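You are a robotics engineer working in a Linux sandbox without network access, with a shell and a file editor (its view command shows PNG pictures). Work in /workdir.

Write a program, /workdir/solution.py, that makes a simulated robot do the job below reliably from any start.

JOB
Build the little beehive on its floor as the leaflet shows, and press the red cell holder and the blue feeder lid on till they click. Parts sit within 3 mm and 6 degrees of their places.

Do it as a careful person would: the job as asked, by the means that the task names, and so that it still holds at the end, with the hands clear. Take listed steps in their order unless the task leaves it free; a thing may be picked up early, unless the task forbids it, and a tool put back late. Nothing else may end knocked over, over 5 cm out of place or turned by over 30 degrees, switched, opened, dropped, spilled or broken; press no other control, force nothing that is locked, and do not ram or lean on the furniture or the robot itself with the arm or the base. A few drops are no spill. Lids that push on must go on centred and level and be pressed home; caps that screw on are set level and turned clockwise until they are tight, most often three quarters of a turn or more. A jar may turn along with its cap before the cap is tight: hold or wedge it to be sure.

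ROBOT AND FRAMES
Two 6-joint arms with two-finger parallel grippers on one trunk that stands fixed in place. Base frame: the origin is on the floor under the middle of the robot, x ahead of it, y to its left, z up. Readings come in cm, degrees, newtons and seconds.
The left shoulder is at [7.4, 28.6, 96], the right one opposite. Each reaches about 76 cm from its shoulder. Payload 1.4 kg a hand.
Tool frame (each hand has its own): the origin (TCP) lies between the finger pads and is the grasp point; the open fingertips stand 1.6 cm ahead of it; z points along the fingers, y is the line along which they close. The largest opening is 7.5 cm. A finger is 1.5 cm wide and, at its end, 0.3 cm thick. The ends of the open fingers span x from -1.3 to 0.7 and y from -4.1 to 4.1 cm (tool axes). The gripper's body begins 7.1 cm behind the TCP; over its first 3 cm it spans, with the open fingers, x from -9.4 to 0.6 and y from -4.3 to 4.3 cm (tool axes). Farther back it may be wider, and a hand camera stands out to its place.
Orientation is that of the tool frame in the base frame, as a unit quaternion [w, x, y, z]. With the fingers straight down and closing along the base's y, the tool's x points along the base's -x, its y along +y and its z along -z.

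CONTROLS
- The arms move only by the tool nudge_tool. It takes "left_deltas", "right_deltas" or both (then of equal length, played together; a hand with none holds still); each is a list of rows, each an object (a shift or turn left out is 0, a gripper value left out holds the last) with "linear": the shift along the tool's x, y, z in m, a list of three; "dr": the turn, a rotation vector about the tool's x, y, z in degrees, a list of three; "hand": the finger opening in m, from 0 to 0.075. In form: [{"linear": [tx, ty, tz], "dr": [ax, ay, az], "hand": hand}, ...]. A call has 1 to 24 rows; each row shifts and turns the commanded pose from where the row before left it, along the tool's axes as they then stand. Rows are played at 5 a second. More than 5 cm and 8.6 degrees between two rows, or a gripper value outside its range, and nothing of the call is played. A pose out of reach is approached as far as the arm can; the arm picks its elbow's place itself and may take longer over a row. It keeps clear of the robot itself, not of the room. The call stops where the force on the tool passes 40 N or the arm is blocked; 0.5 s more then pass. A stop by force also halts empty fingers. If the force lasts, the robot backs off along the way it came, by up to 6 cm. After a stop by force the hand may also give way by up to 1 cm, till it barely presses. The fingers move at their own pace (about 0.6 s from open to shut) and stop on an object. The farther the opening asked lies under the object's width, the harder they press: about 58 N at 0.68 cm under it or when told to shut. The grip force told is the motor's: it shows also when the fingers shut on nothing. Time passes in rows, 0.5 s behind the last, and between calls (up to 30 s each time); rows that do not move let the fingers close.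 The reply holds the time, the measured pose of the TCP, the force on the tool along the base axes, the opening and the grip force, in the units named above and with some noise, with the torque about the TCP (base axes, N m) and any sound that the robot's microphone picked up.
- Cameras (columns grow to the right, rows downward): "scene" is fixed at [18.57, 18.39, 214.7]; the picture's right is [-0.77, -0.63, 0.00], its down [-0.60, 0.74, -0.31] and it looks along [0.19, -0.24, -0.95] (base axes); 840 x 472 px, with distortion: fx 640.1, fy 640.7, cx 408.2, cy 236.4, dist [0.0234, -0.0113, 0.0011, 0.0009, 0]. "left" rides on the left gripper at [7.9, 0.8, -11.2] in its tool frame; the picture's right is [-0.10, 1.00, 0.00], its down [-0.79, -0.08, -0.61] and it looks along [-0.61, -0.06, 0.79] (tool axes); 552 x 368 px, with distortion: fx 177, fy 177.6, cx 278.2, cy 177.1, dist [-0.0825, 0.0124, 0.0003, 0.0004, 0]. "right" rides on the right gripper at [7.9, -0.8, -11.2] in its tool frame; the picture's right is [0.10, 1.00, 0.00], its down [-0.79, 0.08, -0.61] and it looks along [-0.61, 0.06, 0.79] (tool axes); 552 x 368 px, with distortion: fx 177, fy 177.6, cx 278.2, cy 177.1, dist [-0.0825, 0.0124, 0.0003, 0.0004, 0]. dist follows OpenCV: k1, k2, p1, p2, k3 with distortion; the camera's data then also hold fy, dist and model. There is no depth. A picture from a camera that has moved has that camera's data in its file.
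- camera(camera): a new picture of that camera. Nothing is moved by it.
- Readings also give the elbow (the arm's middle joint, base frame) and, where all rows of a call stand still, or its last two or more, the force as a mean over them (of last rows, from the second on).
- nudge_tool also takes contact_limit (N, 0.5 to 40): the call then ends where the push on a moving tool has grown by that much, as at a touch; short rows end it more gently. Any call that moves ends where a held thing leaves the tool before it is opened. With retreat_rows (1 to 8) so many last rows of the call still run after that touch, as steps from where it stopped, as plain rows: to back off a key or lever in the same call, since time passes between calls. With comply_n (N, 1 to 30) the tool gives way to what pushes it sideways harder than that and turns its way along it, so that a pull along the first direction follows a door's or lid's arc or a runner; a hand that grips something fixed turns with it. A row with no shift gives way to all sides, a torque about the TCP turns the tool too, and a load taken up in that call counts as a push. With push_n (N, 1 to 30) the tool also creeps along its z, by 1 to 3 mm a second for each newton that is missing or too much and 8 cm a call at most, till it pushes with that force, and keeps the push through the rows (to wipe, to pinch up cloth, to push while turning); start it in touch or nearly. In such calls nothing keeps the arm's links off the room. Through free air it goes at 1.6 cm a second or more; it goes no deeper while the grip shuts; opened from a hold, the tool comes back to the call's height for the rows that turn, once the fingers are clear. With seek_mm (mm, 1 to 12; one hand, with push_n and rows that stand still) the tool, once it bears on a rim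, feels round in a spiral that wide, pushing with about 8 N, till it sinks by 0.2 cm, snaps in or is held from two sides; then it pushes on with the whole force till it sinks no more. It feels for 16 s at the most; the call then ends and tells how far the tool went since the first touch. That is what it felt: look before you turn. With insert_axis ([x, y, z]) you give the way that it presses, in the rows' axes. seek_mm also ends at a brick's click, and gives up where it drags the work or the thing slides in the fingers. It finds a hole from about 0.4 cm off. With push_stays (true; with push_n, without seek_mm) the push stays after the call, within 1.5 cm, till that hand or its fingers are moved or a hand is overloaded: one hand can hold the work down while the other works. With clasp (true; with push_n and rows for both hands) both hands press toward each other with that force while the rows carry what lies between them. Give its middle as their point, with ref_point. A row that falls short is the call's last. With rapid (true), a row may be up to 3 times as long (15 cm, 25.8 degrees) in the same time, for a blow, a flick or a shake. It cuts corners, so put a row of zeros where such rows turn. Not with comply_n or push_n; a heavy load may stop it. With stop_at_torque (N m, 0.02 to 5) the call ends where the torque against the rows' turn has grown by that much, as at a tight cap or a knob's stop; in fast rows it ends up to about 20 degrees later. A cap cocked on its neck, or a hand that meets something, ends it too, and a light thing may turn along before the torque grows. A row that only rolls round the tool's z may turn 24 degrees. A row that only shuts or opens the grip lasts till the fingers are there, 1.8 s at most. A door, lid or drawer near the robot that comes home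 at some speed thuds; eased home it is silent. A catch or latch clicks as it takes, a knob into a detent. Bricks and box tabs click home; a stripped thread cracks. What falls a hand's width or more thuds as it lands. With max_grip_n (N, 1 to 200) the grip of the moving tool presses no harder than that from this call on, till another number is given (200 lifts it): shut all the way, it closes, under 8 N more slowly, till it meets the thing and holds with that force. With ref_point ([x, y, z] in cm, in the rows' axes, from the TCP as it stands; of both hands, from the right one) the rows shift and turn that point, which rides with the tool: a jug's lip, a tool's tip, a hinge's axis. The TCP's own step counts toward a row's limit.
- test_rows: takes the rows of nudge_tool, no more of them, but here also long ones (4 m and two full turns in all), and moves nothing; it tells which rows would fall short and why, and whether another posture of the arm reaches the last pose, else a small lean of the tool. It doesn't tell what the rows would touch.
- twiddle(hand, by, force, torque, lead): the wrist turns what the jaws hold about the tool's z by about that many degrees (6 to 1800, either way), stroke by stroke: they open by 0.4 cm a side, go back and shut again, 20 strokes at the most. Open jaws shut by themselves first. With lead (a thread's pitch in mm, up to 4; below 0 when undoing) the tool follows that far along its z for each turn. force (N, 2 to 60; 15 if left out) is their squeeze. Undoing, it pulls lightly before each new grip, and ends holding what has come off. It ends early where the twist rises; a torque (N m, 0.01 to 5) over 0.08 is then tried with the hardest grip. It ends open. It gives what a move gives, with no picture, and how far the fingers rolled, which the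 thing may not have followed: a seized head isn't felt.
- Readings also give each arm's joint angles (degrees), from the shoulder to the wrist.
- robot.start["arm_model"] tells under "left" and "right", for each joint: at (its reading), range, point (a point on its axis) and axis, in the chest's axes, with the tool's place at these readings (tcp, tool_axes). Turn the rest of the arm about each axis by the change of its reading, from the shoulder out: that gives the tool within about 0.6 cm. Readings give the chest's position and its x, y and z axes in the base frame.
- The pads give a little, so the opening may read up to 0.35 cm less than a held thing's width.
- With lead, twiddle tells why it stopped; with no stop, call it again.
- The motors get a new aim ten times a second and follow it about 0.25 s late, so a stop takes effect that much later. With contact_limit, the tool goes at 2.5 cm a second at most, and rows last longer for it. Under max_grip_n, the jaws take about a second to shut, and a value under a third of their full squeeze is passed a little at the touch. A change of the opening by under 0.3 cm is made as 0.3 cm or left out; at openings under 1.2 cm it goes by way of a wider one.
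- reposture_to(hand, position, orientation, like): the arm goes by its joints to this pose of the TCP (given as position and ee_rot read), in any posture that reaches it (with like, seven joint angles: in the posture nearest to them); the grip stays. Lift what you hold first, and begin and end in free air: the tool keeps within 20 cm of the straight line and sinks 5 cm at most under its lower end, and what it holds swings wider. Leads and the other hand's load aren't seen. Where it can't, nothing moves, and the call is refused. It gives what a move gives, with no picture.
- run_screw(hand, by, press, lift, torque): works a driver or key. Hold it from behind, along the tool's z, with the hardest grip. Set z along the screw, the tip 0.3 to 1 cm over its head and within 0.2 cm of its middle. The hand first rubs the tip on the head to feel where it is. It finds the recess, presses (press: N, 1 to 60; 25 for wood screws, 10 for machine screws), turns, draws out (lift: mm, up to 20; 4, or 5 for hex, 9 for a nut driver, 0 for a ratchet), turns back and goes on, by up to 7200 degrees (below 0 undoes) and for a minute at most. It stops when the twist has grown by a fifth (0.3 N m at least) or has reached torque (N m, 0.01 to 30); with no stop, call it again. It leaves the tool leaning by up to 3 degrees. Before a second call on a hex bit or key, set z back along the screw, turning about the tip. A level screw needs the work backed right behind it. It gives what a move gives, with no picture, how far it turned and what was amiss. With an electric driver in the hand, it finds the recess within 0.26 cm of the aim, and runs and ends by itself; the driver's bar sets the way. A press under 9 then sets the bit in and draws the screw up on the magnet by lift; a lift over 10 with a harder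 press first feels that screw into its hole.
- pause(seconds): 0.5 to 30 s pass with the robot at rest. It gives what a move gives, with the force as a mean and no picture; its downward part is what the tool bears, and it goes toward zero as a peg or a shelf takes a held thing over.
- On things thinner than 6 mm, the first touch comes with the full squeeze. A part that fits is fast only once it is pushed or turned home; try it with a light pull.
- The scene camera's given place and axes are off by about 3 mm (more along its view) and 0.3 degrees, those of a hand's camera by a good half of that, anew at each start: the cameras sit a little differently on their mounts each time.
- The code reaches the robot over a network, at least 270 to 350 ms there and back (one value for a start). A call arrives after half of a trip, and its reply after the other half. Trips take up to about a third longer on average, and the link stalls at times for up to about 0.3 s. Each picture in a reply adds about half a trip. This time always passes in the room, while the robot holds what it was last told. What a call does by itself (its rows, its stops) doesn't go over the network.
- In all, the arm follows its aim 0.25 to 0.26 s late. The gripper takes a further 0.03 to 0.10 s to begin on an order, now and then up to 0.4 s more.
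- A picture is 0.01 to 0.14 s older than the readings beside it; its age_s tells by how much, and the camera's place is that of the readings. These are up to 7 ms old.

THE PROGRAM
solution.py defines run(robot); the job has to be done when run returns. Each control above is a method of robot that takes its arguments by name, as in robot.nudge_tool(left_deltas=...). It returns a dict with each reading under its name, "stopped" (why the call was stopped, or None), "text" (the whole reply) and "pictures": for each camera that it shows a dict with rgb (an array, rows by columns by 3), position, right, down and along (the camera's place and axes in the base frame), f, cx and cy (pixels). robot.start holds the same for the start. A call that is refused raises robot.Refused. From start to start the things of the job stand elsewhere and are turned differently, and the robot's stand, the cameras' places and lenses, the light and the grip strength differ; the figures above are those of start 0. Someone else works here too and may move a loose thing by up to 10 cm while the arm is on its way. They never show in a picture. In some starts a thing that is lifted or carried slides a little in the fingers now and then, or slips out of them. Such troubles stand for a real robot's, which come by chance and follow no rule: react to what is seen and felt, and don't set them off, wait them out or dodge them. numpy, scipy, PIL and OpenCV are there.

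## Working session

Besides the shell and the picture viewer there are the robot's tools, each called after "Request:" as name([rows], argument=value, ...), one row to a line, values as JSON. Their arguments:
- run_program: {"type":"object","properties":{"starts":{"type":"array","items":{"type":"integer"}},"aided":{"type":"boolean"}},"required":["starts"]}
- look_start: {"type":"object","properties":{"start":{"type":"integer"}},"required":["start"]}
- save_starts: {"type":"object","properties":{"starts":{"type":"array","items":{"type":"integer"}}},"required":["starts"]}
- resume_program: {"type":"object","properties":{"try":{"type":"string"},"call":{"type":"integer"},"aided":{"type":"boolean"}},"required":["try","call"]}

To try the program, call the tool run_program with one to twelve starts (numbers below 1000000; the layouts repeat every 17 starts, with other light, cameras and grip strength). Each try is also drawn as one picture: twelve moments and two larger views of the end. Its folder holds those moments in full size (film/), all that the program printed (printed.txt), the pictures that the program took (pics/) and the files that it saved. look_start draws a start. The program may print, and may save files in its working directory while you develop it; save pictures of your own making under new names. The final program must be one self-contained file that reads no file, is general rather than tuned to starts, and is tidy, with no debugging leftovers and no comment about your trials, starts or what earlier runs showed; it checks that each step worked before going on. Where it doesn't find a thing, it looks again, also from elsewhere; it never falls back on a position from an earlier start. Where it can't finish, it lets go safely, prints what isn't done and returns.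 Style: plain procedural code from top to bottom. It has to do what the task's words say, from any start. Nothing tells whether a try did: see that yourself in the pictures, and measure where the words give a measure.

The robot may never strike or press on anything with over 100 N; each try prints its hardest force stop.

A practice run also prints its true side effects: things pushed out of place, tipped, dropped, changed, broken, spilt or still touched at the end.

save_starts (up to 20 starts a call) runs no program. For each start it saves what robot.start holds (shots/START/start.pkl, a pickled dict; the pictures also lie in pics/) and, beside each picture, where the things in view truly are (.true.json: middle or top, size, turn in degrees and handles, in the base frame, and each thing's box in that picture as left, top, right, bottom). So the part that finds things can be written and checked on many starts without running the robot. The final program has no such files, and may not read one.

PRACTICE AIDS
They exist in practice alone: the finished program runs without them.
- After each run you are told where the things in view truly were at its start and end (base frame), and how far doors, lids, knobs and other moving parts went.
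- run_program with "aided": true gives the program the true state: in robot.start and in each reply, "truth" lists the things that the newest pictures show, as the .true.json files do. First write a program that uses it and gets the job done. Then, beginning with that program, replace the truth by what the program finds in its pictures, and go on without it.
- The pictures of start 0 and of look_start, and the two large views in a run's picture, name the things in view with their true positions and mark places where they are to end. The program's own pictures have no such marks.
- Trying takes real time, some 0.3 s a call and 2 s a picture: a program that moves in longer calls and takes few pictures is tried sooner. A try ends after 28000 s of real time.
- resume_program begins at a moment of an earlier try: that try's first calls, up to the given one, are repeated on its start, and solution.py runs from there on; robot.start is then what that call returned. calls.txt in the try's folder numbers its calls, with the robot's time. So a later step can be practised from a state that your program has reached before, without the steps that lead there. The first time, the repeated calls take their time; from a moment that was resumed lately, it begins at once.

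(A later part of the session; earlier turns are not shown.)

View /workdir/v/s.png

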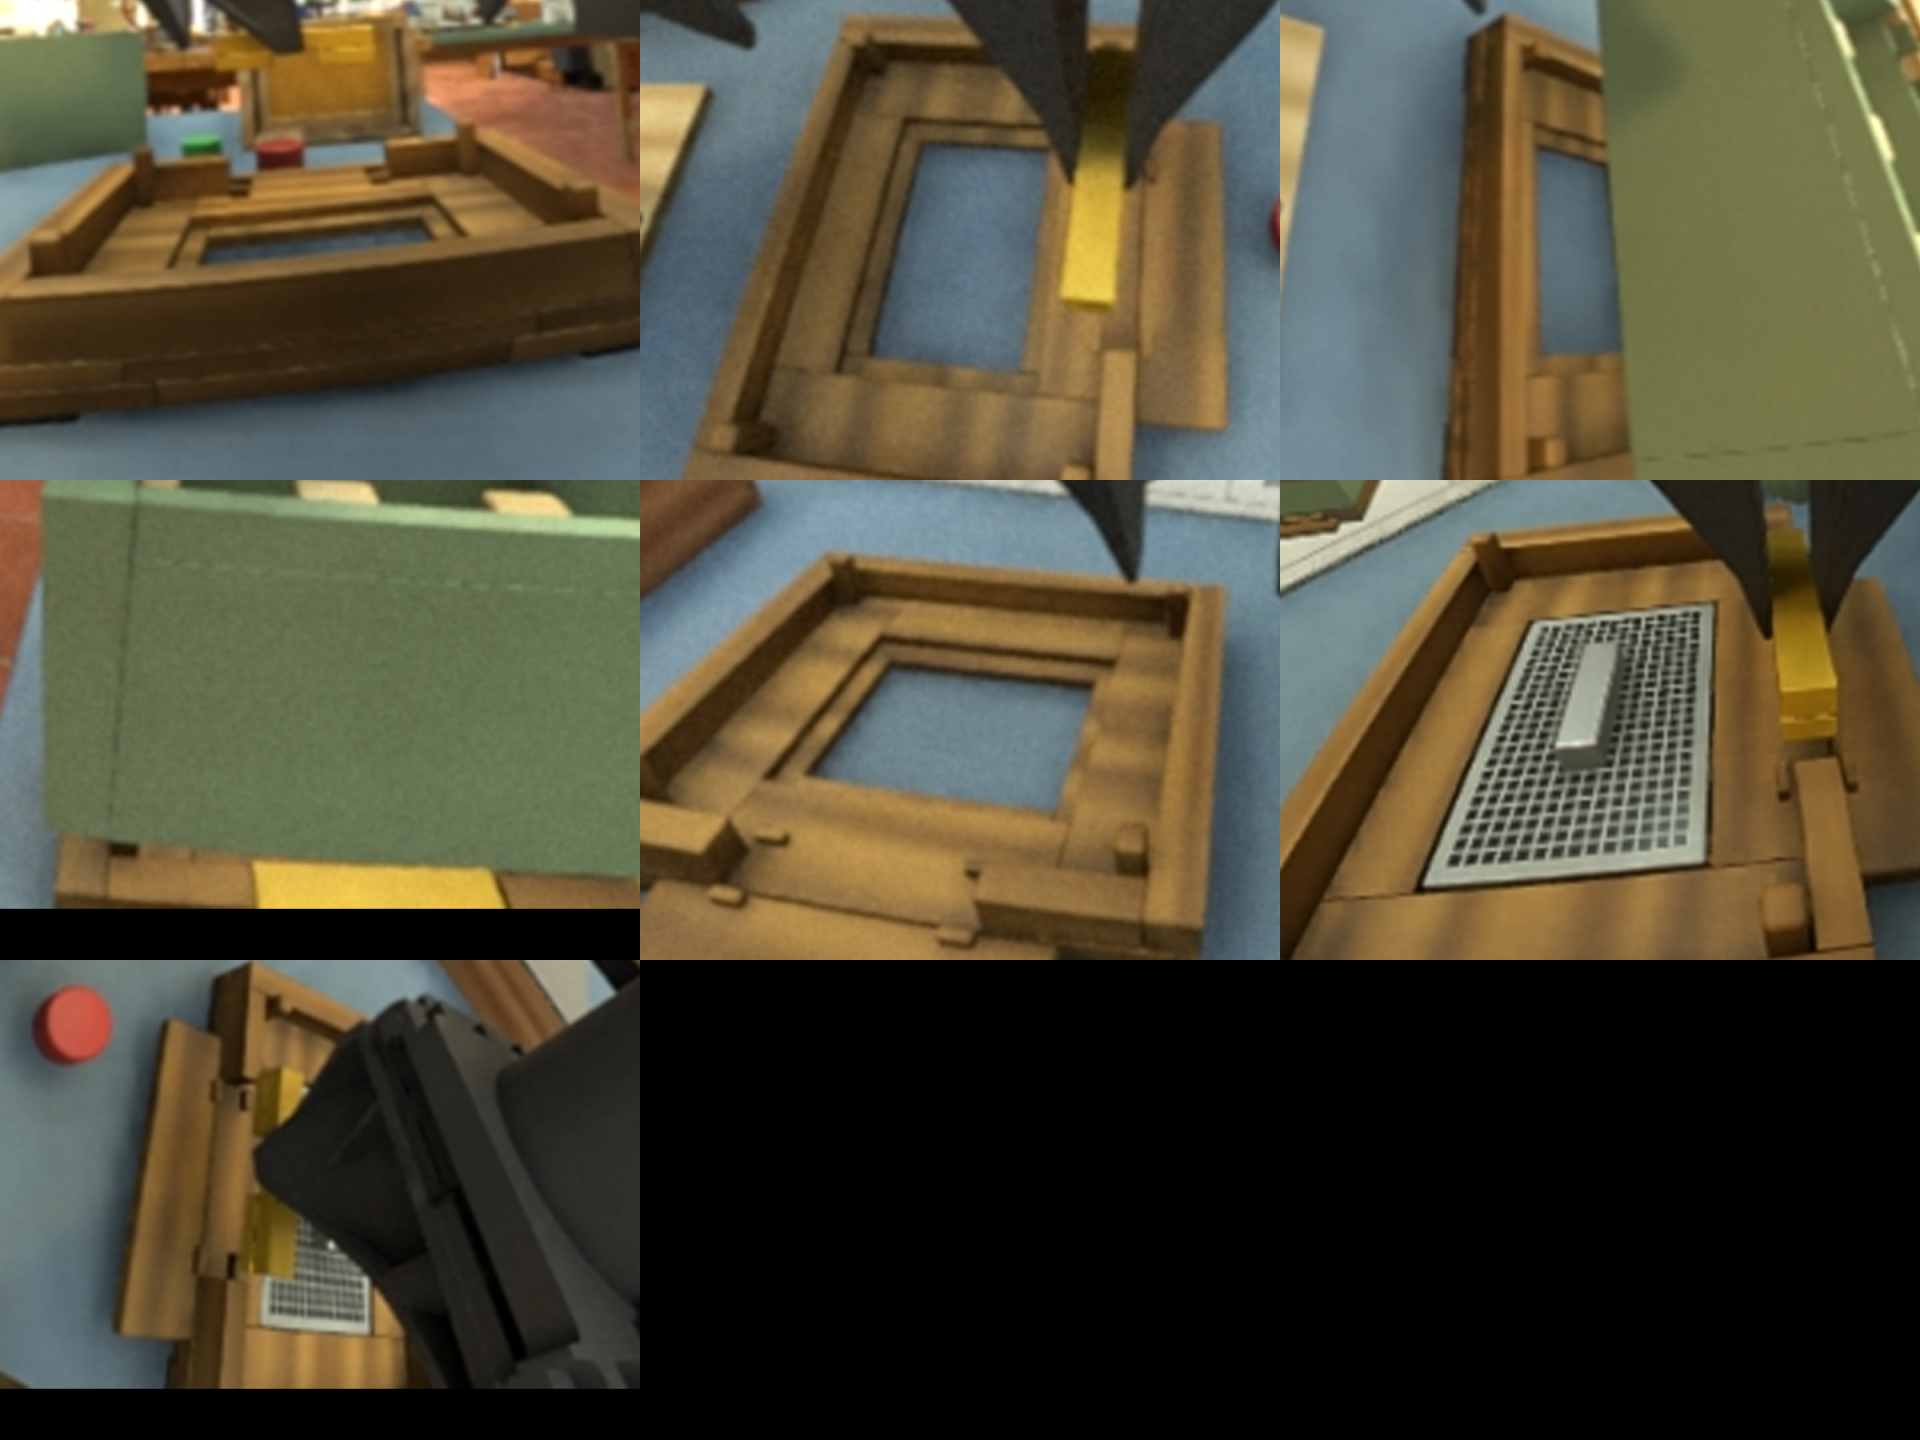

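```bash
cd /workdir; ls; wc -l src/*.py dev/*.py; cat mk.sh; cat src/a_geometry.py src/b_shapes.py src/c_arm.py
```

```text
bak
dev
mk.sh
pics
runs
shots
solution.py
src
start0
tab.py
v
    79 src/a_geometry.py
   111 src/b_shapes.py
    74 src/c_arm.py
   101 src/d_world.py
   148 src/e_fit.py
    94 src/f_parts.py
   223 src/g_find.py
   259 src/h_plan.py
   131 src/i_move.py
   117 src/j_look.py
   199 src/k_job.py
    12 dev/al.py
    56 dev/ba.py
    27 dev/col.py
    68 dev/core.py
    76 dev/df.py
    29 dev/dims.py
    18 dev/e1.py
    32 dev/e2.py
    26 dev/e3.py
    35 dev/e4.py
    46 dev/e5.py
    12 dev/e6.py
    24 dev/e7.py
    39 dev/explib.py
    30 dev/fing.py
    16 dev/fr.py
    71 dev/hook.py
   152 dev/kin.py
    18 dev/kin0.py
    35 dev/mock.py
    27 dev/rect.py
    24 dev/rv.py
     8 dev/sheet.py
    10 dev/t.py
    32 dev/tf.py
    24 dev/tp.py
  2483 total
#!/bin/bash
cd /workdir; if [ "$1" = final ]; then cat src/*.py > solution.py; else cat src/*.py dev/hook.py $1 > solution.py; fi; python -c "import ast;ast.parse(open('solution.py').read())"; wc -l solution.py
"""Builds the little beehive as its leaflet shows.

Every part has a shape model whose edges are fitted to the cameras' pictures. The fits tell where the parts are, where
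the hands truly are and how a part sits in the fingers; the hands are steered by them. Lengths are in cm, angles in
degrees, poses are 4 x 4 matrices, and a part's origin is the middle of its underside.
"""
import itertools

import cv2
import numpy as np
from scipy.ndimage import binary_fill_holes
from scipy.spatial import ConvexHull
from scipy.spatial.transform import Rotation

# ---------------------------------------------------------------------------------------------------------- geometry

UP = np.array([0.0, 0.0, 1.0])


def pose(place=(0, 0, 0), axes=np.eye(3)):
    out = np.eye(4)
    out[:3, :3], out[:3, 3] = axes, place
    return out


def turned(x=0.0, y=0.0, z=0.0):
    """The pose that turns by the rotation vector (x, y, z)."""
    return pose(axes=cv2.Rodrigues(np.radians([float(x), float(y), float(z)]))[0])


def shifted(x=0.0, y=0.0, z=0.0):
    return pose((x, y, z))


def stepped(step):
    """The pose of a step: three shifts and a rotation vector."""
    return shifted(*step[:3]) @ turned(*step[3:])


def inverse(frame):
    return pose(-frame[:3, :3].T @ frame[:3, 3], frame[:3, :3].T)


def step_between(first, second):
    """The step, in the first pose's axes, that leads to the second."""
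    change = inverse(first) @ second
    return np.r_[change[:3, 3], Rotation.from_matrix(change[:3, :3]).as_rotvec(degrees=True)]


def between(first, second, share):
    return first @ stepped(step_between(first, second) * share)


def carried(frame, points):
    return points @ frame[:3, :3].T + frame[:3, 3]


def into(frame, points):
    return (points - frame[:3, 3]) @ frame[:3, :3]


def length(vectors):
    return np.sqrt(np.sum(np.square(vectors), axis=-1))


def unit(vectors):
    return vectors / (length(vectors)[..., None] + 1e-12)


def yaw_of(frame):
    return np.degrees(np.arctan2(frame[1, 0] - frame[0, 1], frame[0, 0] + frame[1, 1]))


def tilt_of(frame):
    return np.degrees(np.arccos(np.clip(frame[2, 2], -1, 1)))


def wrapped(angle, period=360.0):
    return (angle + period / 2) % period - period / 2


# ------------------------------------------------------------------------------------------------------------ shapes
# A box is (x from, x to, y from, y to, z from, z to); a tube is (x, y, inner radius, outer radius, z from, z to).

def mirrored(box, axes):
    """The box and its mirror images in x, y or both."""
    boxes = [tuple(box)]
    if "x" in axes:
        boxes += [(-b[1], -b[0]) + b[2:] for b in boxes]
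    if "y" in axes:
        boxes += [b[:2] + (-b[3], -b[2]) + b[4:] for b in boxes]
    return boxes


def depth_outside(shape, points):
    """How far the points lie outside the shape; below zero inside."""
    depth = np.full(len(points), np.inf)
    for box in shape["boxes"]:
        over = np.maximum(box[0::2] - points, points - box[1::2])
        depth = np.minimum(depth, length(np.maximum(over, 0)) + np.minimum(over.max(axis=1), 0))
    for x, y, inner, outer, low, high in shape["tubes"]:
        radius = np.hypot(points[:, 0] - x, points[:, 1] - y)
        across = np.maximum(radius - outer, inner - radius) if inner else radius - outer
        over = np.c_[across, np.maximum(low - points[:, 2], points[:, 2] - high)]
        depth = np.minimum(depth, length(np.maximum(over, 0)) + np.minimum(over.max(axis=1), 0))
    return depth


def circle(x, y, radius, z, spacing):
    angles = np.linspace(0, 2 * np.pi, max(12, int(2 * np.pi * radius / spacing)), endpoint=False)
    outward = np.c_[np.cos(angles), np.sin(angles), 0 * angles]
    return np.array([x, y, z]) + radius * outward, np.cross(UP, outward), outward


def make_shape(boxes=(), tubes=(), holes=(), spacing=0.3):
    """A shape with points along its creases. Holes (x, y, radius, z) only add their rims."""
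    shape = {"boxes": np.array(boxes, float).reshape(-1, 6), "tubes": np.array(tubes, float).reshape(-1, 6)}
    lines = []
    for box, axis, i, j in itertools.product(shape["boxes"], range(3), (0, 1), (0, 1)):
        first, second = (axis + 1) % 3, (axis + 2) % 3
        low, high = box[2 * axis:2 * axis + 2]
        count = max(1, int((high - low) / spacing))
        points = np.zeros((count, 3))
        points[:, axis] = low + (np.arange(count) + 0.5) * (high - low) / count
        points[:, first], points[:, second] = box[2 * first + i], box[2 * second + j]
        lines.append([points] + [np.tile(np.eye(3)[k], (count, 1)) for k in (axis, first)])
    for x, y, inner, outer, low, high in shape["tubes"]:
        lines += [circle(x, y, radius, z, spacing / 2) for radius in (inner, outer) if radius for z in (low, high)]
    points, along, across = (np.vstack(column) for column in zip(*lines))
    third = np.cross(along, across)
    filled = sum(depth_outside(shape, points + 0.02 * (i * across + j * third)) < 0 for i in (-1, 1) for j in (-1, 1))
    keep = np.flatnonzero(filled % 2 == 1)
    keep = keep[np.unique(np.round(np.c_[points, along][keep], 2), axis=0, return_index=True)[1]]
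    rims = [circle(*hole, spacing / 2) for hole in holes]
    shape["points"] = np.vstack([points[keep]] + [rim[0] for rim in rims])
    shape["along"] = np.vstack([along[keep]] + [rim[1] for rim in rims])
    shape["low"], shape["high"] = shape["points"].min(axis=0), shape["points"].max(axis=0)
    return shape


def outline_of(shape, eye):
    """Points on the shape's edges as seen from eye, with the edges' directions."""
    points, along = [shape["points"]], [shape["along"]]
    for x, y, _, radius, low, high in shape["tubes"]:
        bearing = np.arctan2(eye[1] - y, eye[0] - x)
        spread = np.arccos(radius / max(np.hypot(eye[0] - x, eye[1] - y), radius))
        heights = np.arange(low + 0.1, high - 0.05, 0.15)
        for angle in (bearing - spread, bearing + spread):
            points.append(np.array([x + radius * np.cos(angle), y + radius * np.sin(angle), 0]) + np.outer(heights, UP))
            along.append(np.tile(UP, (len(heights), 1)))
    return np.vstack(points), np.vstack(along)


def slab(eye, rays, low, high):
    """Where the rays enter and leave the space between low and high, as shares of their length."""
    first, second = (low - eye) / rays, (high - eye) / rays
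    return np.minimum(first, second), np.maximum(first, second)


def within_radius(eye, rays, radius):
    """Where the rays enter and leave an upright cylinder round the origin."""
    square, cross = np.sum(rays[:, :2] ** 2, axis=1), rays[:, :2] @ eye[:2]
    root = cross ** 2 - square * (eye[:2] @ eye[:2] - radius ** 2)
    half = np.where(root > 0, np.sqrt(np.abs(root)), -1e9)
    return (-cross - half) / square, (-cross + half) / square


def first_hit(shape, eye, points, grown=0.0):
    """The share of the way from eye to each point at which the shape, grown a little, is met; inf for none."""
    rays = points - eye
    rays = np.where(np.abs(rays) < 1e-9, 1e-9, rays)
    hit = np.full(len(points), np.inf)
    enter, leave = slab(eye, rays, shape["low"] - abs(grown), shape["high"] + abs(grown))
    near = np.flatnonzero(enter.max(axis=1) < leave.min(axis=1))
    rays = rays[near]
    spans = []
    for box in shape["boxes"]:
        enter, leave = slab(eye, rays, box[0::2] - grown, box[1::2] + grown)
        spans.append((enter.max(axis=1), leave.min(axis=1)))
    for x, y, inner, outer, low, high in shape["tubes"]:
        top, bottom = slab(eye[2], rays[:, 2], low - grown, high + grown)
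        enter, leave = within_radius(eye - (x, y, 0), rays, outer + grown)
        enter, leave = np.maximum(enter, top), np.minimum(leave, bottom)
        if inner:
            hollow_from, hollow_to = within_radius(eye - (x, y, 0), rays, inner - grown)
            enter = np.where((hollow_from < enter) & (enter < hollow_to), hollow_to, enter)
        spans.append((enter, leave))
    for enter, leave in spans:
        hit[near] = np.minimum(hit[near], np.where((enter < leave) & (enter > 0), enter, np.inf))
    return hit


# --------------------------------------------------------------------------------------------------------------- arms
# Joint angles are counted here as: swing, shoulder, elbow, wrist pitch, wrist yaw, roll; the same way on both arms.

HANDS = ("left", "right")
ARM_FOOT = {"left": np.array([6.0, 30.0, 96.0]), "right": np.array([6.0, -30.0, 96.0])}
LINKS = np.array([[0, 0, 0], [2, 0, 0], [0, 0, 26.4], [-6, 0, 24.5], [0, 0, 7.4], [0, 0, 0], [4.4, 0, 16.63]])
JOINT_AXES = np.eye(3)[[2, 1, 1, 1, 0, 2]]
JOINT_LOW = np.array([-140.0, -88.0, 14.0, -88.0, -88.0, -118.0])
JOINT_HIGH = np.array([140.0, 118.0, 175.0, 88.0, 88.0, 118.0])


def joint_frames(hand, joints):
    """The frames of the six joints and, last, of the tool."""
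    frames = [pose(ARM_FOOT[hand])]
    for link, axis, angle in zip(LINKS, JOINT_AXES, joints):
        frames.append(frames[-1] @ shifted(*link) @ turned(*axis * angle))
    return frames[1:] + [frames[-1] @ shifted(*LINKS[6])]


def tool_at(hand, joints):
    return joint_frames(hand, joints)[6]


def joints_for(hand, tools):
    """The joint angles for one tool pose or a stack of them; out of reach, the elbow's angle falls under its range."""
    axes = tools[..., :3, :3]
    wrist = tools[..., :3, 3] - axes @ LINKS[6] - ARM_FOOT[hand]
    swing = np.arctan2(wrist[..., 1], wrist[..., 0])
    cos, sin = np.cos(swing)[..., None], np.sin(swing)[..., None]
    outward, sideways = cos * axes[..., 0, :] + sin * axes[..., 1, :], cos * axes[..., 1, :] - sin * axes[..., 0, :]
    pitch = np.arctan2(outward[..., 2], axes[..., 2, 2]) % (2 * np.pi)
    out = length(wrist[..., :2]) - LINKS[1, 0] - LINKS[4, 2] * np.sin(pitch)
    up = wrist[..., 2] - LINKS[4, 2] * np.cos(pitch)
    upper, fore = length(LINKS[2:4])
    cos_bend = (out ** 2 + up ** 2 - upper ** 2 - fore ** 2) / (2 * upper * fore)
    bend = np.arccos(np.clip(cos_bend, -1, 1)) - np.maximum(cos_bend - 1, 0)
    shoulder = np.arctan2(out, up) - np.arctan2(fore * np.sin(bend), upper + fore * np.cos(bend))
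    elbow = bend - np.arctan2(LINKS[3, 0], LINKS[3, 2])
    yaw, roll = np.arcsin(np.clip(-sideways[..., 2], -1, 1)), np.arctan2(sideways[..., 0], sideways[..., 1])
    return np.degrees(np.stack([swing, shoulder, elbow, pitch - shoulder - elbow, yaw, roll], axis=-1))


def jacobian(hand, joints):
    """The tool's shift and turn, in the base's axes, for a degree of each joint."""
    frames = joint_frames(hand, joints)
    axes = np.array([frame[:3, :3] @ axis for frame, axis in zip(frames, JOINT_AXES)])
    levers = frames[6][:3, 3] - np.array([frame[:3, 3] for frame in frames[:6]])
    return np.vstack([np.radians(np.cross(axes, levers)).T, axes.T])


def read_tool(reply, hand):
    return pose(reply[hand + "_position"], Rotation.from_quat(np.roll(reply[hand + "_ee_rot"], -1)).as_matrix())


def read_joints(reply, hand):
    """The joint angles, from their own coarse readings and the finer reading of the tool's position."""
    side = 1 if hand == "right" else -1
    joints = (np.delete(reply[hand + "_joint angles"], 2) - [0, 0, 0, 0, 90, 0]) * [side, 1, 1, 1, side, side]
    chest = pose(reply["chest position"], np.transpose(reply["chest axes"])) @ shifted(z=-ARM_FOOT[hand][2])
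    missing = into(chest, np.array(reply[hand + "_position"])) - tool_at(hand, joints)[:3, 3]
    rates = jacobian(hand, joints)[:3]
    return joints + rates.T @ np.linalg.solve(rates @ rates.T + 0.03 * np.eye(3), missing)


def row_between(first, second):
    step = step_between(first, second)
    return {"linear": (step[:3] / 100).tolist(), "dr": step[3:].tolist()}


def tool_pose(place, heading=0.0, pitch=0.0, roll=0.0):
    """The tool with its fingers down, then pitched toward the heading and rolled about the fingers."""
    return shifted(*place) @ turned(z=heading) @ turned(y=180 - pitch) @ turned(z=roll)
```

```bash
cd /workdir; cat src/d_world.py src/f_parts.py
```

```text
# -------------------------------------------------------------------------------------------------------------- world
# WORLD holds what the program believes: each body's pose, relative to its parent where it has one. A held part is a
# child of its hand, and a part that is built in is a child of the part that carries it.

WORLD = {}
ARMS = {hand: {"error": np.zeros(9)} for hand in HANDS}
RANDOM = np.random.default_rng(0)


def where(name):
    body = WORLD[name]
    return body["pose"] if body["parent"] is None else where(body["parent"]) @ body["pose"]


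def put(name, frame, parent=None):
    WORLD[name] = {"parent": parent, "pose": frame if parent is None else inverse(where(parent)) @ frame}


def lineage(name):
    return [] if name is None else [name] + lineage(WORLD[name]["parent"])


def things():
    return [name for name in WORLD if name in SHAPES]


def loose_things():
    return [name for name in things() if WORLD[name]["parent"] is None and name != "floor"]


def true_tool(hand, joints):
    """Where the tool truly is at these readings. An arm's error is six joint angles and a shift."""
    error = ARMS[hand]["error"]
    return shifted(*error[6:]) @ tool_at(hand, joints + error[:6])


def joints_to_read(hand, tool):
    error = ARMS[hand]["error"]
    return joints_for(hand, shifted(*-error[6:]) @ tool) - error[:6]


def corners(x, y, z):
    return np.array(list(itertools.product(x, y, z)), float)


def make_hull(points):
    hull = ConvexHull(points)
    return {"corners": points[hull.vertices], "planes": np.unique(np.round(hull.equations, 4), axis=0),
            "faces": points[hull.simplices]}


# The hand in the tool's axes; a finger as it stands on the side of +y with the grip shut.
FINGER_NECK = corners((-2.6, 0.65), (0, 0.58), (-1.2,))
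FINGER_HULLS = [make_hull(np.vstack([corners((-0.35, 0.65), (0, 0.2), (1.6,)), FINGER_NECK])),
                make_hull(np.vstack([FINGER_NECK, corners((-6.0, 0.65), (0, 2.3), (-5.4,)),
                                     corners((-7.5, 0.65), (0, 2.3), (-7.2,))]))]
PALM_HULLS = [make_hull(corners((-9.4, 0.65), (-4.3, 4.3), (-10.1, -6.4))),
              make_hull(corners((-7.4, -1.4), (-3.0, 3.0), (-19.0, -10.1)))]
CAMERA_HULLS = [make_hull(corners((6.8, 10.2), (-2.2, 2.2), (-13.6, -10.0))),
                make_hull(corners((-1.4, 8.0), (-1.2, 1.2), (-14.5, -12.0)))]
LINK_HULLS = {1: make_hull(corners((-4.5, 4.5), (-5.0, 5.0), (-4.0, 31.0))),
              2: make_hull(corners((-9.5, -2.0), (-4.0, 4.0), (-4.0, 28.0))),
              3: make_hull(corners((-8.5, 3.5), (-3.5, 3.5), (-3.0, 10.5)))}


def robot_hulls(hand, with_camera=True):
    """The arm's convex pieces, each with its pose."""
    tool, half = where(hand), ARMS[hand]["opening"] / 2
    frames = joint_frames(hand, ARMS[hand]["joints"])
    pieces = [(hull, frames[index]) for index, hull in LINK_HULLS.items()]
    pieces += [(hull, tool) for hull in PALM_HULLS + (CAMERA_HULLS if with_camera else [])]
    return pieces + [(hull, tool @ np.diag([1, side, 1, 1]) @ shifted(y=half))
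                     for hull in FINGER_HULLS for side in (-1, 1)]


def hull_hides(hull, eye, points, grown):
    normals, offsets = hull["planes"][:, :3], hull["planes"][:, 3] - grown
    rates = (points - eye) @ normals.T
    shares = -(normals @ eye + offsets) / np.where(np.abs(rates) < 1e-9, 1e-9, rates)
    return np.where(rates < 0, shares, 0).max(axis=1) < np.minimum(np.where(rates >= 0, shares, 1).min(axis=1), 1)


def robot_hides(camera, points):
    eye = where(camera)[:3, 3]
    hidden = np.zeros(len(points), bool)
    for hand in HANDS:
        own = hand in lineage(camera)
        for hull, frame in robot_hulls(hand, with_camera=not own):
            hidden |= hull_hides(hull, into(frame, eye), into(frame, points), 0.15 if own else 0.4)
    return hidden


def things_hide(camera, points, names):
    eye = where(camera)[:3, 3]
    hidden = np.zeros(len(points), bool)
    for name in names:
        frame = where(name)
        hidden |= first_hit(SHAPES[name], into(frame, eye), into(frame, points), -0.02) < 1
    return hidden


# -------------------------------------------------------------------------------------------------------------- parts
# The hive's x runs along its long side, and its entrance faces -y.

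TABLE = 74.0
FRAMES = ["frame 1", "frame 2", "frame 3", "frame 4"]
SMALL = ["grille", "block", "holder", "dish", "cup", "lid"]
ORDER = ["grille", "block", "box", *FRAMES, "dummy", "crown", "holder", "dish", "cup", "lid", "roof"]

SHAPES = {
    "floor": make_shape(
        mirrored((7.5, 8.9, -6.5, 6.5, 0, 0.8), "x") + mirrored((4.2, 8.9, -6.5, 6.5, 0.8, 1.2), "x")
        + mirrored((-4.2, 4.2, 2.7, 6.5, 0.8, 1.2), "y") + mirrored((4.95, 8.9, -6.5, 6.5, 1.2, 1.6), "x")
        + mirrored((-4.95, 4.95, 3.45, 6.5, 1.2, 1.6), "y") + mirrored((7.7, 8.9, -6.5, 6.5, 1.6, 3.2), "x")
        + mirrored((3.55, 7.7, -6.5, -5.3, 1.6, 3.2), "x") + mirrored((6.9, 7.55, 4.5, 5.15, 1.6, 3.9), "xy")
        + mirrored((2.5, 3.3, -5.15, -4.9, 1.6, 1.9), "x") + mirrored((2.5, 3.3, -6.9, -6.65, 1.6, 1.9), "x")
        + [(-7.7, 7.7, 5.3, 6.5, 1.6, 3.2), (-5.5, 5.5, -9.5, -6.5, 1.2, 1.6)]),
    "grille": make_shape([(-4.8, 4.8, -3.3, 3.3, 0, 0.3), (-2, 2, -0.5, 0.5, 0.3, 1.6)]),
    "block": make_shape([(-3.4, 3.4, -0.6, 0.6, 0.6, 1.55)] + mirrored((1.2, 3.4, -0.6, 0.6, 0, 0.6), "x")),
    "box": make_shape(
        mirrored((7.7, 8.9, -6.5, 6.5, 0, 9), "x") + mirrored((-7.7, 7.7, 5.3, 6.5, 0, 8.2), "y")
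        + mirrored((-7.7, 7.7, 6.1, 6.5, 8.2, 9), "y") + mirrored((0.9, 2.1, 5.45, 6.1, 8.2, 8.8), "xy")
        + mirrored((3.9, 5.1, 5.45, 6.1, 8.2, 8.8), "xy") + mirrored((6.9, 7.5, 5.45, 6.1, 8.2, 8.8), "xy"),
        [(x, 0, 0, 0.25, 9, 9.75) for x in (-8.2, 8.2)]),
    **dict.fromkeys(FRAMES, make_shape(
        [(-0.8, 0.8, -6, 6, 6.8, 7.6), (-0.6, 0.6, -4.3, 4.3, 0, 0.6), (-0.2, 0.2, -4.3, 4.3, 0.6, 6.8)]
        + mirrored((-0.6, 0.6, 4.3, 4.9, 0, 6.8), "y"))),
    "dummy": make_shape([(-0.8, 0.8, -6, 6, 6.8, 7.6), (-0.4, 0.4, -4.9, 4.9, 0, 6.8)]),
    "crown": make_shape([(-8.9, 8.9, -6.5, 6.5, 0, 0.6), (0.4, 1.6, -3, 3, 0.6, 2.4)],
                        holes=[(-4.3, 0, 1.15, 0.6), (4.9, 0, 0.95, 0.6), (-8.2, 0, 0.38, 0.6), (8.2, 0, 0.38, 0.6)]),
    "holder": make_shape(tubes=[(0, 0, 0, 0.85, 0, 0.8), (0, 0, 0, 1.4, 0.8, 2.0)]),
    "dish": make_shape(tubes=[(0, 0, 0, 1.0, 0, 0.5), (0, 0, 0, 3.0, 0.5, 0.8), (0, 0, 2.7, 3.0, 0.8, 3.0),
                              (0, 0, 0, 0.6, 0.8, 2.0)]),
    "cup": make_shape(tubes=[(0, 0, 0, 1.25, 0, 1.9)]),
    "lid": make_shape(tubes=[(0, 0, 0, 2.6, 0, 0.3), (0, 0, 0, 3.0, 0.3, 0.6), (0, 0, 0, 0.7, 0.6, 1.8)]),
    "roof": make_shape([(-9.9, 9.9, -7.5, 7.5, 0, 5.7), (-10, 10, -7.6, 7.6, 5.7, 6), (-4.5, 4.5, -0.9, 0.9, 6, 7.8)]),
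    "stand": make_shape(
        [(-8.5, 8.5, -6.3, 6.3, 0, 0.6)] + mirrored((-8.5, 8.5, 5.4, 6.3, 0.6, 8), "y")
        + mirrored((1.1, 2.3, 5.4, 6.3, 8, 8.2), "xy") + mirrored((4.5, 5.7, 5.4, 6.3, 8, 8.2), "xy")
        + mirrored((7.9, 8.5, 5.4, 6.3, 8, 8.2), "xy")),
    "leaflet": make_shape([(-21, 21, 0, 14, 0, 0.1)], spacing=0.8),
    "sheet": make_shape([(-21, 21, 0, 29.7, 0, 0.2)], spacing=0.8)}
IN_STAND = {name: shifted(x, 0, 1.2) for name, x in zip(FRAMES + ["dummy"], (-6.8, -3.4, 3.4, 6.8, 0))}
COMES_WITH = {"stand": IN_STAND, "leaflet": {"sheet": shifted(z=0.8) @ turned(x=59)}}


def finger_outline(opening):
    """Points along the edges at which a hand's camera sees its own fingers against the room."""
    knots = np.array([(-4.4, 0.09, -3.4), (-1.58, -0.05, 0.02), (-0.35, -0.03, 1.49), (0.65, 0.03, 1.6),
                      (0.65, 0.24, 1.6), (0.6, 0.75, -1.08), (0.72, 2.0, -4.39)]) + (0, opening / 2, 0)
    lines = [np.linspace(knots[i], knots[i + 1], 15) * (1, side, 1) for i in (0, 1, 2, 4, 5) for side in (-1, 1)]
    return {"points": np.vstack([(line[1:] + line[:-1]) / 2 for line in lines]), "tubes": [],
            "along": unit(np.vstack([np.diff(line, axis=0) for line in lines]))}


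OUTLINES = {**SHAPES, **dict.fromkeys(HANDS, finger_outline(7.5))}


def make_part(fold, holds, carrier=None, seat=(0, 0, 0), depth=0.0, lift=0.0, clicks=False, grip=200, key=0.0, home=0.2):
    """fold: in how many turns the part looks the same. holds: where the fingertips take it, as (x, y, z, heading,
    width). depth: how far above its seat it can catch on a rim. lift: from how high it has to come straight down."""
    grasps = [(tool_pose((x, y, z + 0.5 * abs(np.sin(np.radians(pitch)))), heading, pitch) @ shifted(-0.15, 0, -1.6),
               width, pitch) for x, y, z, heading, width in holds for pitch in np.arange(-30, 61, 7.5)]
    return {"turns": np.array([turned(z=360 * i / fold) for i in range(fold)]), "round": fold > 2,
            "grasps": np.array([grasp[0] for grasp in grasps]), "widths": np.array([grasp[1] for grasp in grasps]),
            "costs": np.array([(grasp[2] / 55) ** 2 for grasp in grasps]), "carrier": carrier, "seat": shifted(*seat),
            "depth": depth, "lift": max(lift, depth), "clicks": clicks, "grip": grip, "key": key * UP, "home": home}


BAR = [(0, 0, 6.6, 90, 1.6)]
PARTS = {
    "floor": make_part(1, [(x, -0.4, 1.95, heading, 1.2) for x in (-8.3, 8.3) for heading in (-90, 90)]
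                       + [(0, 5.9, 1.95, heading, 1.2) for heading in (0, 180)]),
    "grille": make_part(2, [(0, 0, 0.6, 0, 1.0)], "floor", (0, 0, 1.2), 0.4, 2.7),
    "block": make_part(2, [(0, 0, 0.4, 0, 1.2), (0, 0, 0.4, 90, 6.8)], "floor", (0, -5.9, 1.6), 1.6),
    "box": make_part(2, [(side * 8.3, 0, 6.8, 90, 1.2) for side in (-1, 1)]
                     + [(0, side * 5.9, 6.5, 0, 1.2) for side in (-1, 1)], "floor", (0, 0, 3.2), 0.7),
    **{name: make_part(2, BAR, "box", (x, 0, 1.4), 0.8, 8.2, key=6.8) for name, x in zip(FRAMES + ["dummy"], (-6, -3, 0, 3, 6))},
    "crown": make_part(1, [(1, 0, 0.95, heading, 1.2) for heading in (-90, 90)], "box", (0, 0, 9), 0.75),
    "holder": make_part(24, [(0, 0, 0.95, 0, 2.8)], "crown", (4.9, 0, -0.2), 0.8, 2.6, clicks=True, home=0.55),
    "dish": make_part(24, [(0, 0, 1.2, 0, 6.0)], "crown", (-4.3, 0, 0.1), 0.5, 2.3),
    "cup": make_part(24, [(0, 0, 0.8, 0, 2.5)], "dish", (0, 0, 0.8), 1.2, 2.2),
    "lid": make_part(24, [(0, 0, 0.85, 0, 1.4)], "dish", (0, 0, 2.7), 0.3, clicks=True, home=0.5),
    "roof": make_part(2, [(0, 0, 6.35, 0, 1.8)], "crown", (0, 0, -1.0), 1.6, 5.6)}


def seat_in_hive(name):
    part = PARTS[name]
    return part["seat"] if part["carrier"] is None else seat_in_hive(part["carrier"]) @ part["seat"]


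def is_built(name):
    return name in WORLD and "floor" in lineage(name)
```

```bash
cd /workdir; cat src/e_fit.py
```

```text
# ------------------------------------------------------------------------------------- fitting the shapes to pictures

PROFILE_STEP = 0.5      # pixels between the samples across an edge
EDGE_NOISE = 1.0        # pixels


def make_view(camera, picture):
    image = np.ascontiguousarray(picture["rgb"][..., :3], np.float32)
    lens = (picture["f"], picture.get("fy", picture["f"]), picture["cx"], picture["cy"], *picture.get("dist", [0] * 5))
    return {"camera": camera + " camera", "image": image, "soft": cv2.GaussianBlur(image, (0, 0), 0.6), "lens": lens}


def camera_pose(picture):
    axes = np.transpose([picture["right"], picture["down"], picture["along"]])
    return pose(picture["position"], Rotation.from_matrix(axes).as_matrix())


def project(view, points):
    """The pixels of points in the base frame, and whether they lie in the picture."""
    fx, fy, cx, cy, k1, k2, p1, p2, k3 = view["lens"]
    local = into(where(view["camera"]), points)
    depth = np.maximum(local[..., 2], 1e-3)
    x, y = np.clip(local[..., 0] / depth, -3, 3), np.clip(local[..., 1] / depth, -3, 3)
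    square = x * x + y * y
    radial = 1 + square * (k1 + square * (k2 + square * k3))
    u = cx + fx * (x * radial + 2 * p1 * x * y + p2 * (square + 2 * x * x))
    v = cy + fy * (y * radial + 2 * p2 * x * y + p1 * (square + 2 * y * y))
    rows, columns = view["image"].shape[:2]
    inside = (local[..., 2] > 1) & (u > 2) & (u < columns - 3) & (v > 2) & (v < rows - 3)
    return np.stack([u, v], axis=-1), inside & (square < 1.5 * (cx ** 2 + cy ** 2) / fx ** 2)


def colours_at(image, pixels):
    """The picture's values at rows of pixels."""
    return cv2.remap(image, pixels.astype(np.float32), None, cv2.INTER_CUBIC, borderMode=cv2.BORDER_REPLICATE)


def visible_edges(view, names):
    """The points on these bodies' edges that the view should show, each in its body's own frame."""
    eye = where(view["camera"])[:3, 3]
    edges = {}
    for name in names:
        frame = where(name)
        points, along = outline_of(OUTLINES[name], into(frame, eye))
        world = carried(frame, points)
        pixels, inside = project(view, world)
        run = length(project(view, world + along @ frame[:3, :3].T * 0.25)[0] - pixels)
        keep = np.flatnonzero(inside & (np.cumsum(np.minimum(run / 2, 1)) % 1 < run / 2))
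        if name in SHAPES:
            keep = keep[~things_hide(view["camera"], world[keep], things())]
            keep = keep[~robot_hides(view["camera"], world[keep])]
        if len(keep):
            edges[name] = points[keep], along[keep]
    return edges


def measure_edges(view, edges, reach):
    """For each edge point: how its pixel moves across the edge, and the picture's edges within reach of it."""
    world = np.vstack([carried(where(name), points) for name, (points, _) in edges.items()])
    along = np.vstack([along @ where(name)[:3, :3].T for name, (_, along) in edges.items()])
    pixels = project(view, world)[0]
    motion = np.stack([project(view, world + 0.01 * axis)[0] - pixels for axis in np.eye(3)], axis=-1) / 0.01
    tangent = unit(np.einsum("nij,nj->ni", motion, along))
    normal = tangent[:, ::-1] * (1, -1)
    offsets = np.arange(-reach - 1, reach + 1.1, PROFILE_STEP)
    across = pixels[:, None] + offsets[:, None] * normal[:, None]
    profile = sum(colours_at(view["soft"], across + shift * tangent[:, None]) for shift in (-1.2, 0, 1.2)) / 3
    slope = length(profile[:, 2:] - profile[:, :-2]) / (2 * PROFILE_STEP)
    before, middle, after = slope[:, :-2], slope[:, 1:-1], slope[:, 2:]
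    contrast = middle / (length(profile[:, 2:-2]) + 50)
    quality = np.where((middle > before) & (middle >= after) & (contrast > 0.015), contrast / (contrast + 0.06), 0)
    exact = offsets[2:-2] + PROFILE_STEP * (after - before) / np.maximum(4 * middle - 2 * before - 2 * after, 1e-6)
    best = np.argsort(-quality, axis=1)[:, :max(3, int(reach * 0.6))]
    return {"camera": view["camera"], "world": world, "push": np.einsum("ni,nij->nj", normal, motion),
            "owner": np.concatenate([[name] * len(points) for name, (points, _) in edges.items()]),
            "offset": np.take_along_axis(exact, best, 1), "quality": np.take_along_axis(quality, best, 1)}


def edge_rates(found, name):
    """How far each edge point moves across its edge, in pixels, for each unit of a step of this body."""
    frame = where(name)
    moved = [owner for owner in set(found["owner"]) if name in lineage(owner)]
    sign = np.isin(found["owner"], moved).astype(float) - (name in lineage(found["camera"]))
    push = found["push"] @ frame[:3, :3] * sign[:, None]
    return np.c_[push, np.radians(np.cross(into(frame, found["world"]), push))]


def nearest_edges(offset, quality, expected, gate):
    """For expected offsets, with any number of leading axes: the likeliest edge's offset and its weight."""
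    weight = quality / (1 + ((offset - expected[..., None]) / gate) ** 2) ** 2
    best = weight.argmax(axis=-1)[..., None]
    return np.take_along_axis(offset + 0 * weight, best, -1)[..., 0], np.take_along_axis(weight, best, -1)[..., 0]


def lock_on(views, names, body, spread, tries=150):
    """Moves one body to the best of many local fits, begun at random within its spread."""
    edges = [(view, visible_edges(view, names)) for view in views]
    edges = [(view, seen) for view, seen in edges if seen]
    rates = [edge_rates(measure_edges(view, seen, 2), body) * spread for view, seen in edges]
    if not edges or np.count_nonzero(length(np.vstack(rates))) < 12:
        return
    rates = np.vstack(rates)
    used = RANDOM.permutation(np.flatnonzero(length(rates)))[:400]
    reach = int(np.clip(2.5 * np.percentile(length(rates[used]), 80) + 3, 5, 30))
    found = [measure_edges(view, seen, reach) for view, seen in edges]
    offset, quality = (np.vstack([part[key] for part in found])[used] for key in ("offset", "quality"))
    rates = rates[used]
    grid = np.arange(-reach - 6, reach + 6.1, 0.25)
    squares = (rates[:, :, None] * rates[:, None]).reshape(-1, 36)
    steps = RANDOM.normal(size=(tries, 6)) * np.linspace(0, 1.4, tries)[:, None] ** 0.5
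    for gate in (4.0, 2.5, 1.5):
        targets, weights = nearest_edges(offset, quality, grid[:, None] + 0 * offset[:, 0], gate)
        for _ in range(4):
            cells = np.clip(np.rint((steps @ rates.T - grid[0]) / 0.25), 0, len(grid) - 1).astype(int)
            target, weight = (np.take_along_axis(table, cells, 0) for table in (targets, weights))
            normal = (weight @ squares).reshape(-1, 6, 6) + np.eye(6) * gate ** 2
            steps = np.linalg.solve(normal, ((weight * target) @ rates)[..., None])[..., 0]
    best = np.argmax(weight.sum(axis=1) - (0.3 + len(used) / 300) * np.sum(steps ** 2, axis=1))
    WORLD[body]["pose"] = WORLD[body]["pose"] @ stepped(steps[best] * spread)


def refine(views, names, spreads, expected):
    """Fits all bodies in spreads together, each held toward its expected pose. Returns for each name how many edge
    points should show and what share of them does."""
    bodies = list(spreads)
    scale = np.concatenate([spreads[body] for body in bodies])
    tally = {name: np.zeros(2) for name in names}
    for gates in ((2.0, 1.5, 1.2), (1.2, 1.0, 1.0, 1.0)):
        edges = [(view, visible_edges(view, names)) for view in views]
        found = [measure_edges(view, seen, 4) for view, seen in edges if seen]
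        if not found:
            return {name: (0, 0.0) for name in names}
        rates = np.vstack([np.hstack([edge_rates(part, body) for body in bodies]) for part in found]) * scale
        offset, quality = (np.vstack([part[key] for part in found]) for key in ("offset", "quality"))
        strayed = np.concatenate([step_between(expected[body], WORLD[body]["pose"]) for body in bodies]) / scale
        step = np.zeros(len(scale))
        for gate in gates:
            target, weight = nearest_edges(offset, quality, rates @ step, gate)
            weighted = rates.T * weight / EDGE_NOISE ** 2
            step = np.linalg.solve(weighted @ rates + np.eye(len(scale)), weighted @ target - strayed)
        for body, change in zip(bodies, (step * scale).reshape(-1, 6)):
            WORLD[body]["pose"] = WORLD[body]["pose"] @ stepped(change)
    owner = np.concatenate([part["owner"] for part in found])
    matched = ((np.abs(offset - (rates @ step)[:, None]) < 0.8) & (quality > 0)).any(axis=1)
    return {name: (np.sum(owner == name), matched[owner == name].sum() / max(1, np.sum(owner == name)))
            for name in names}
```

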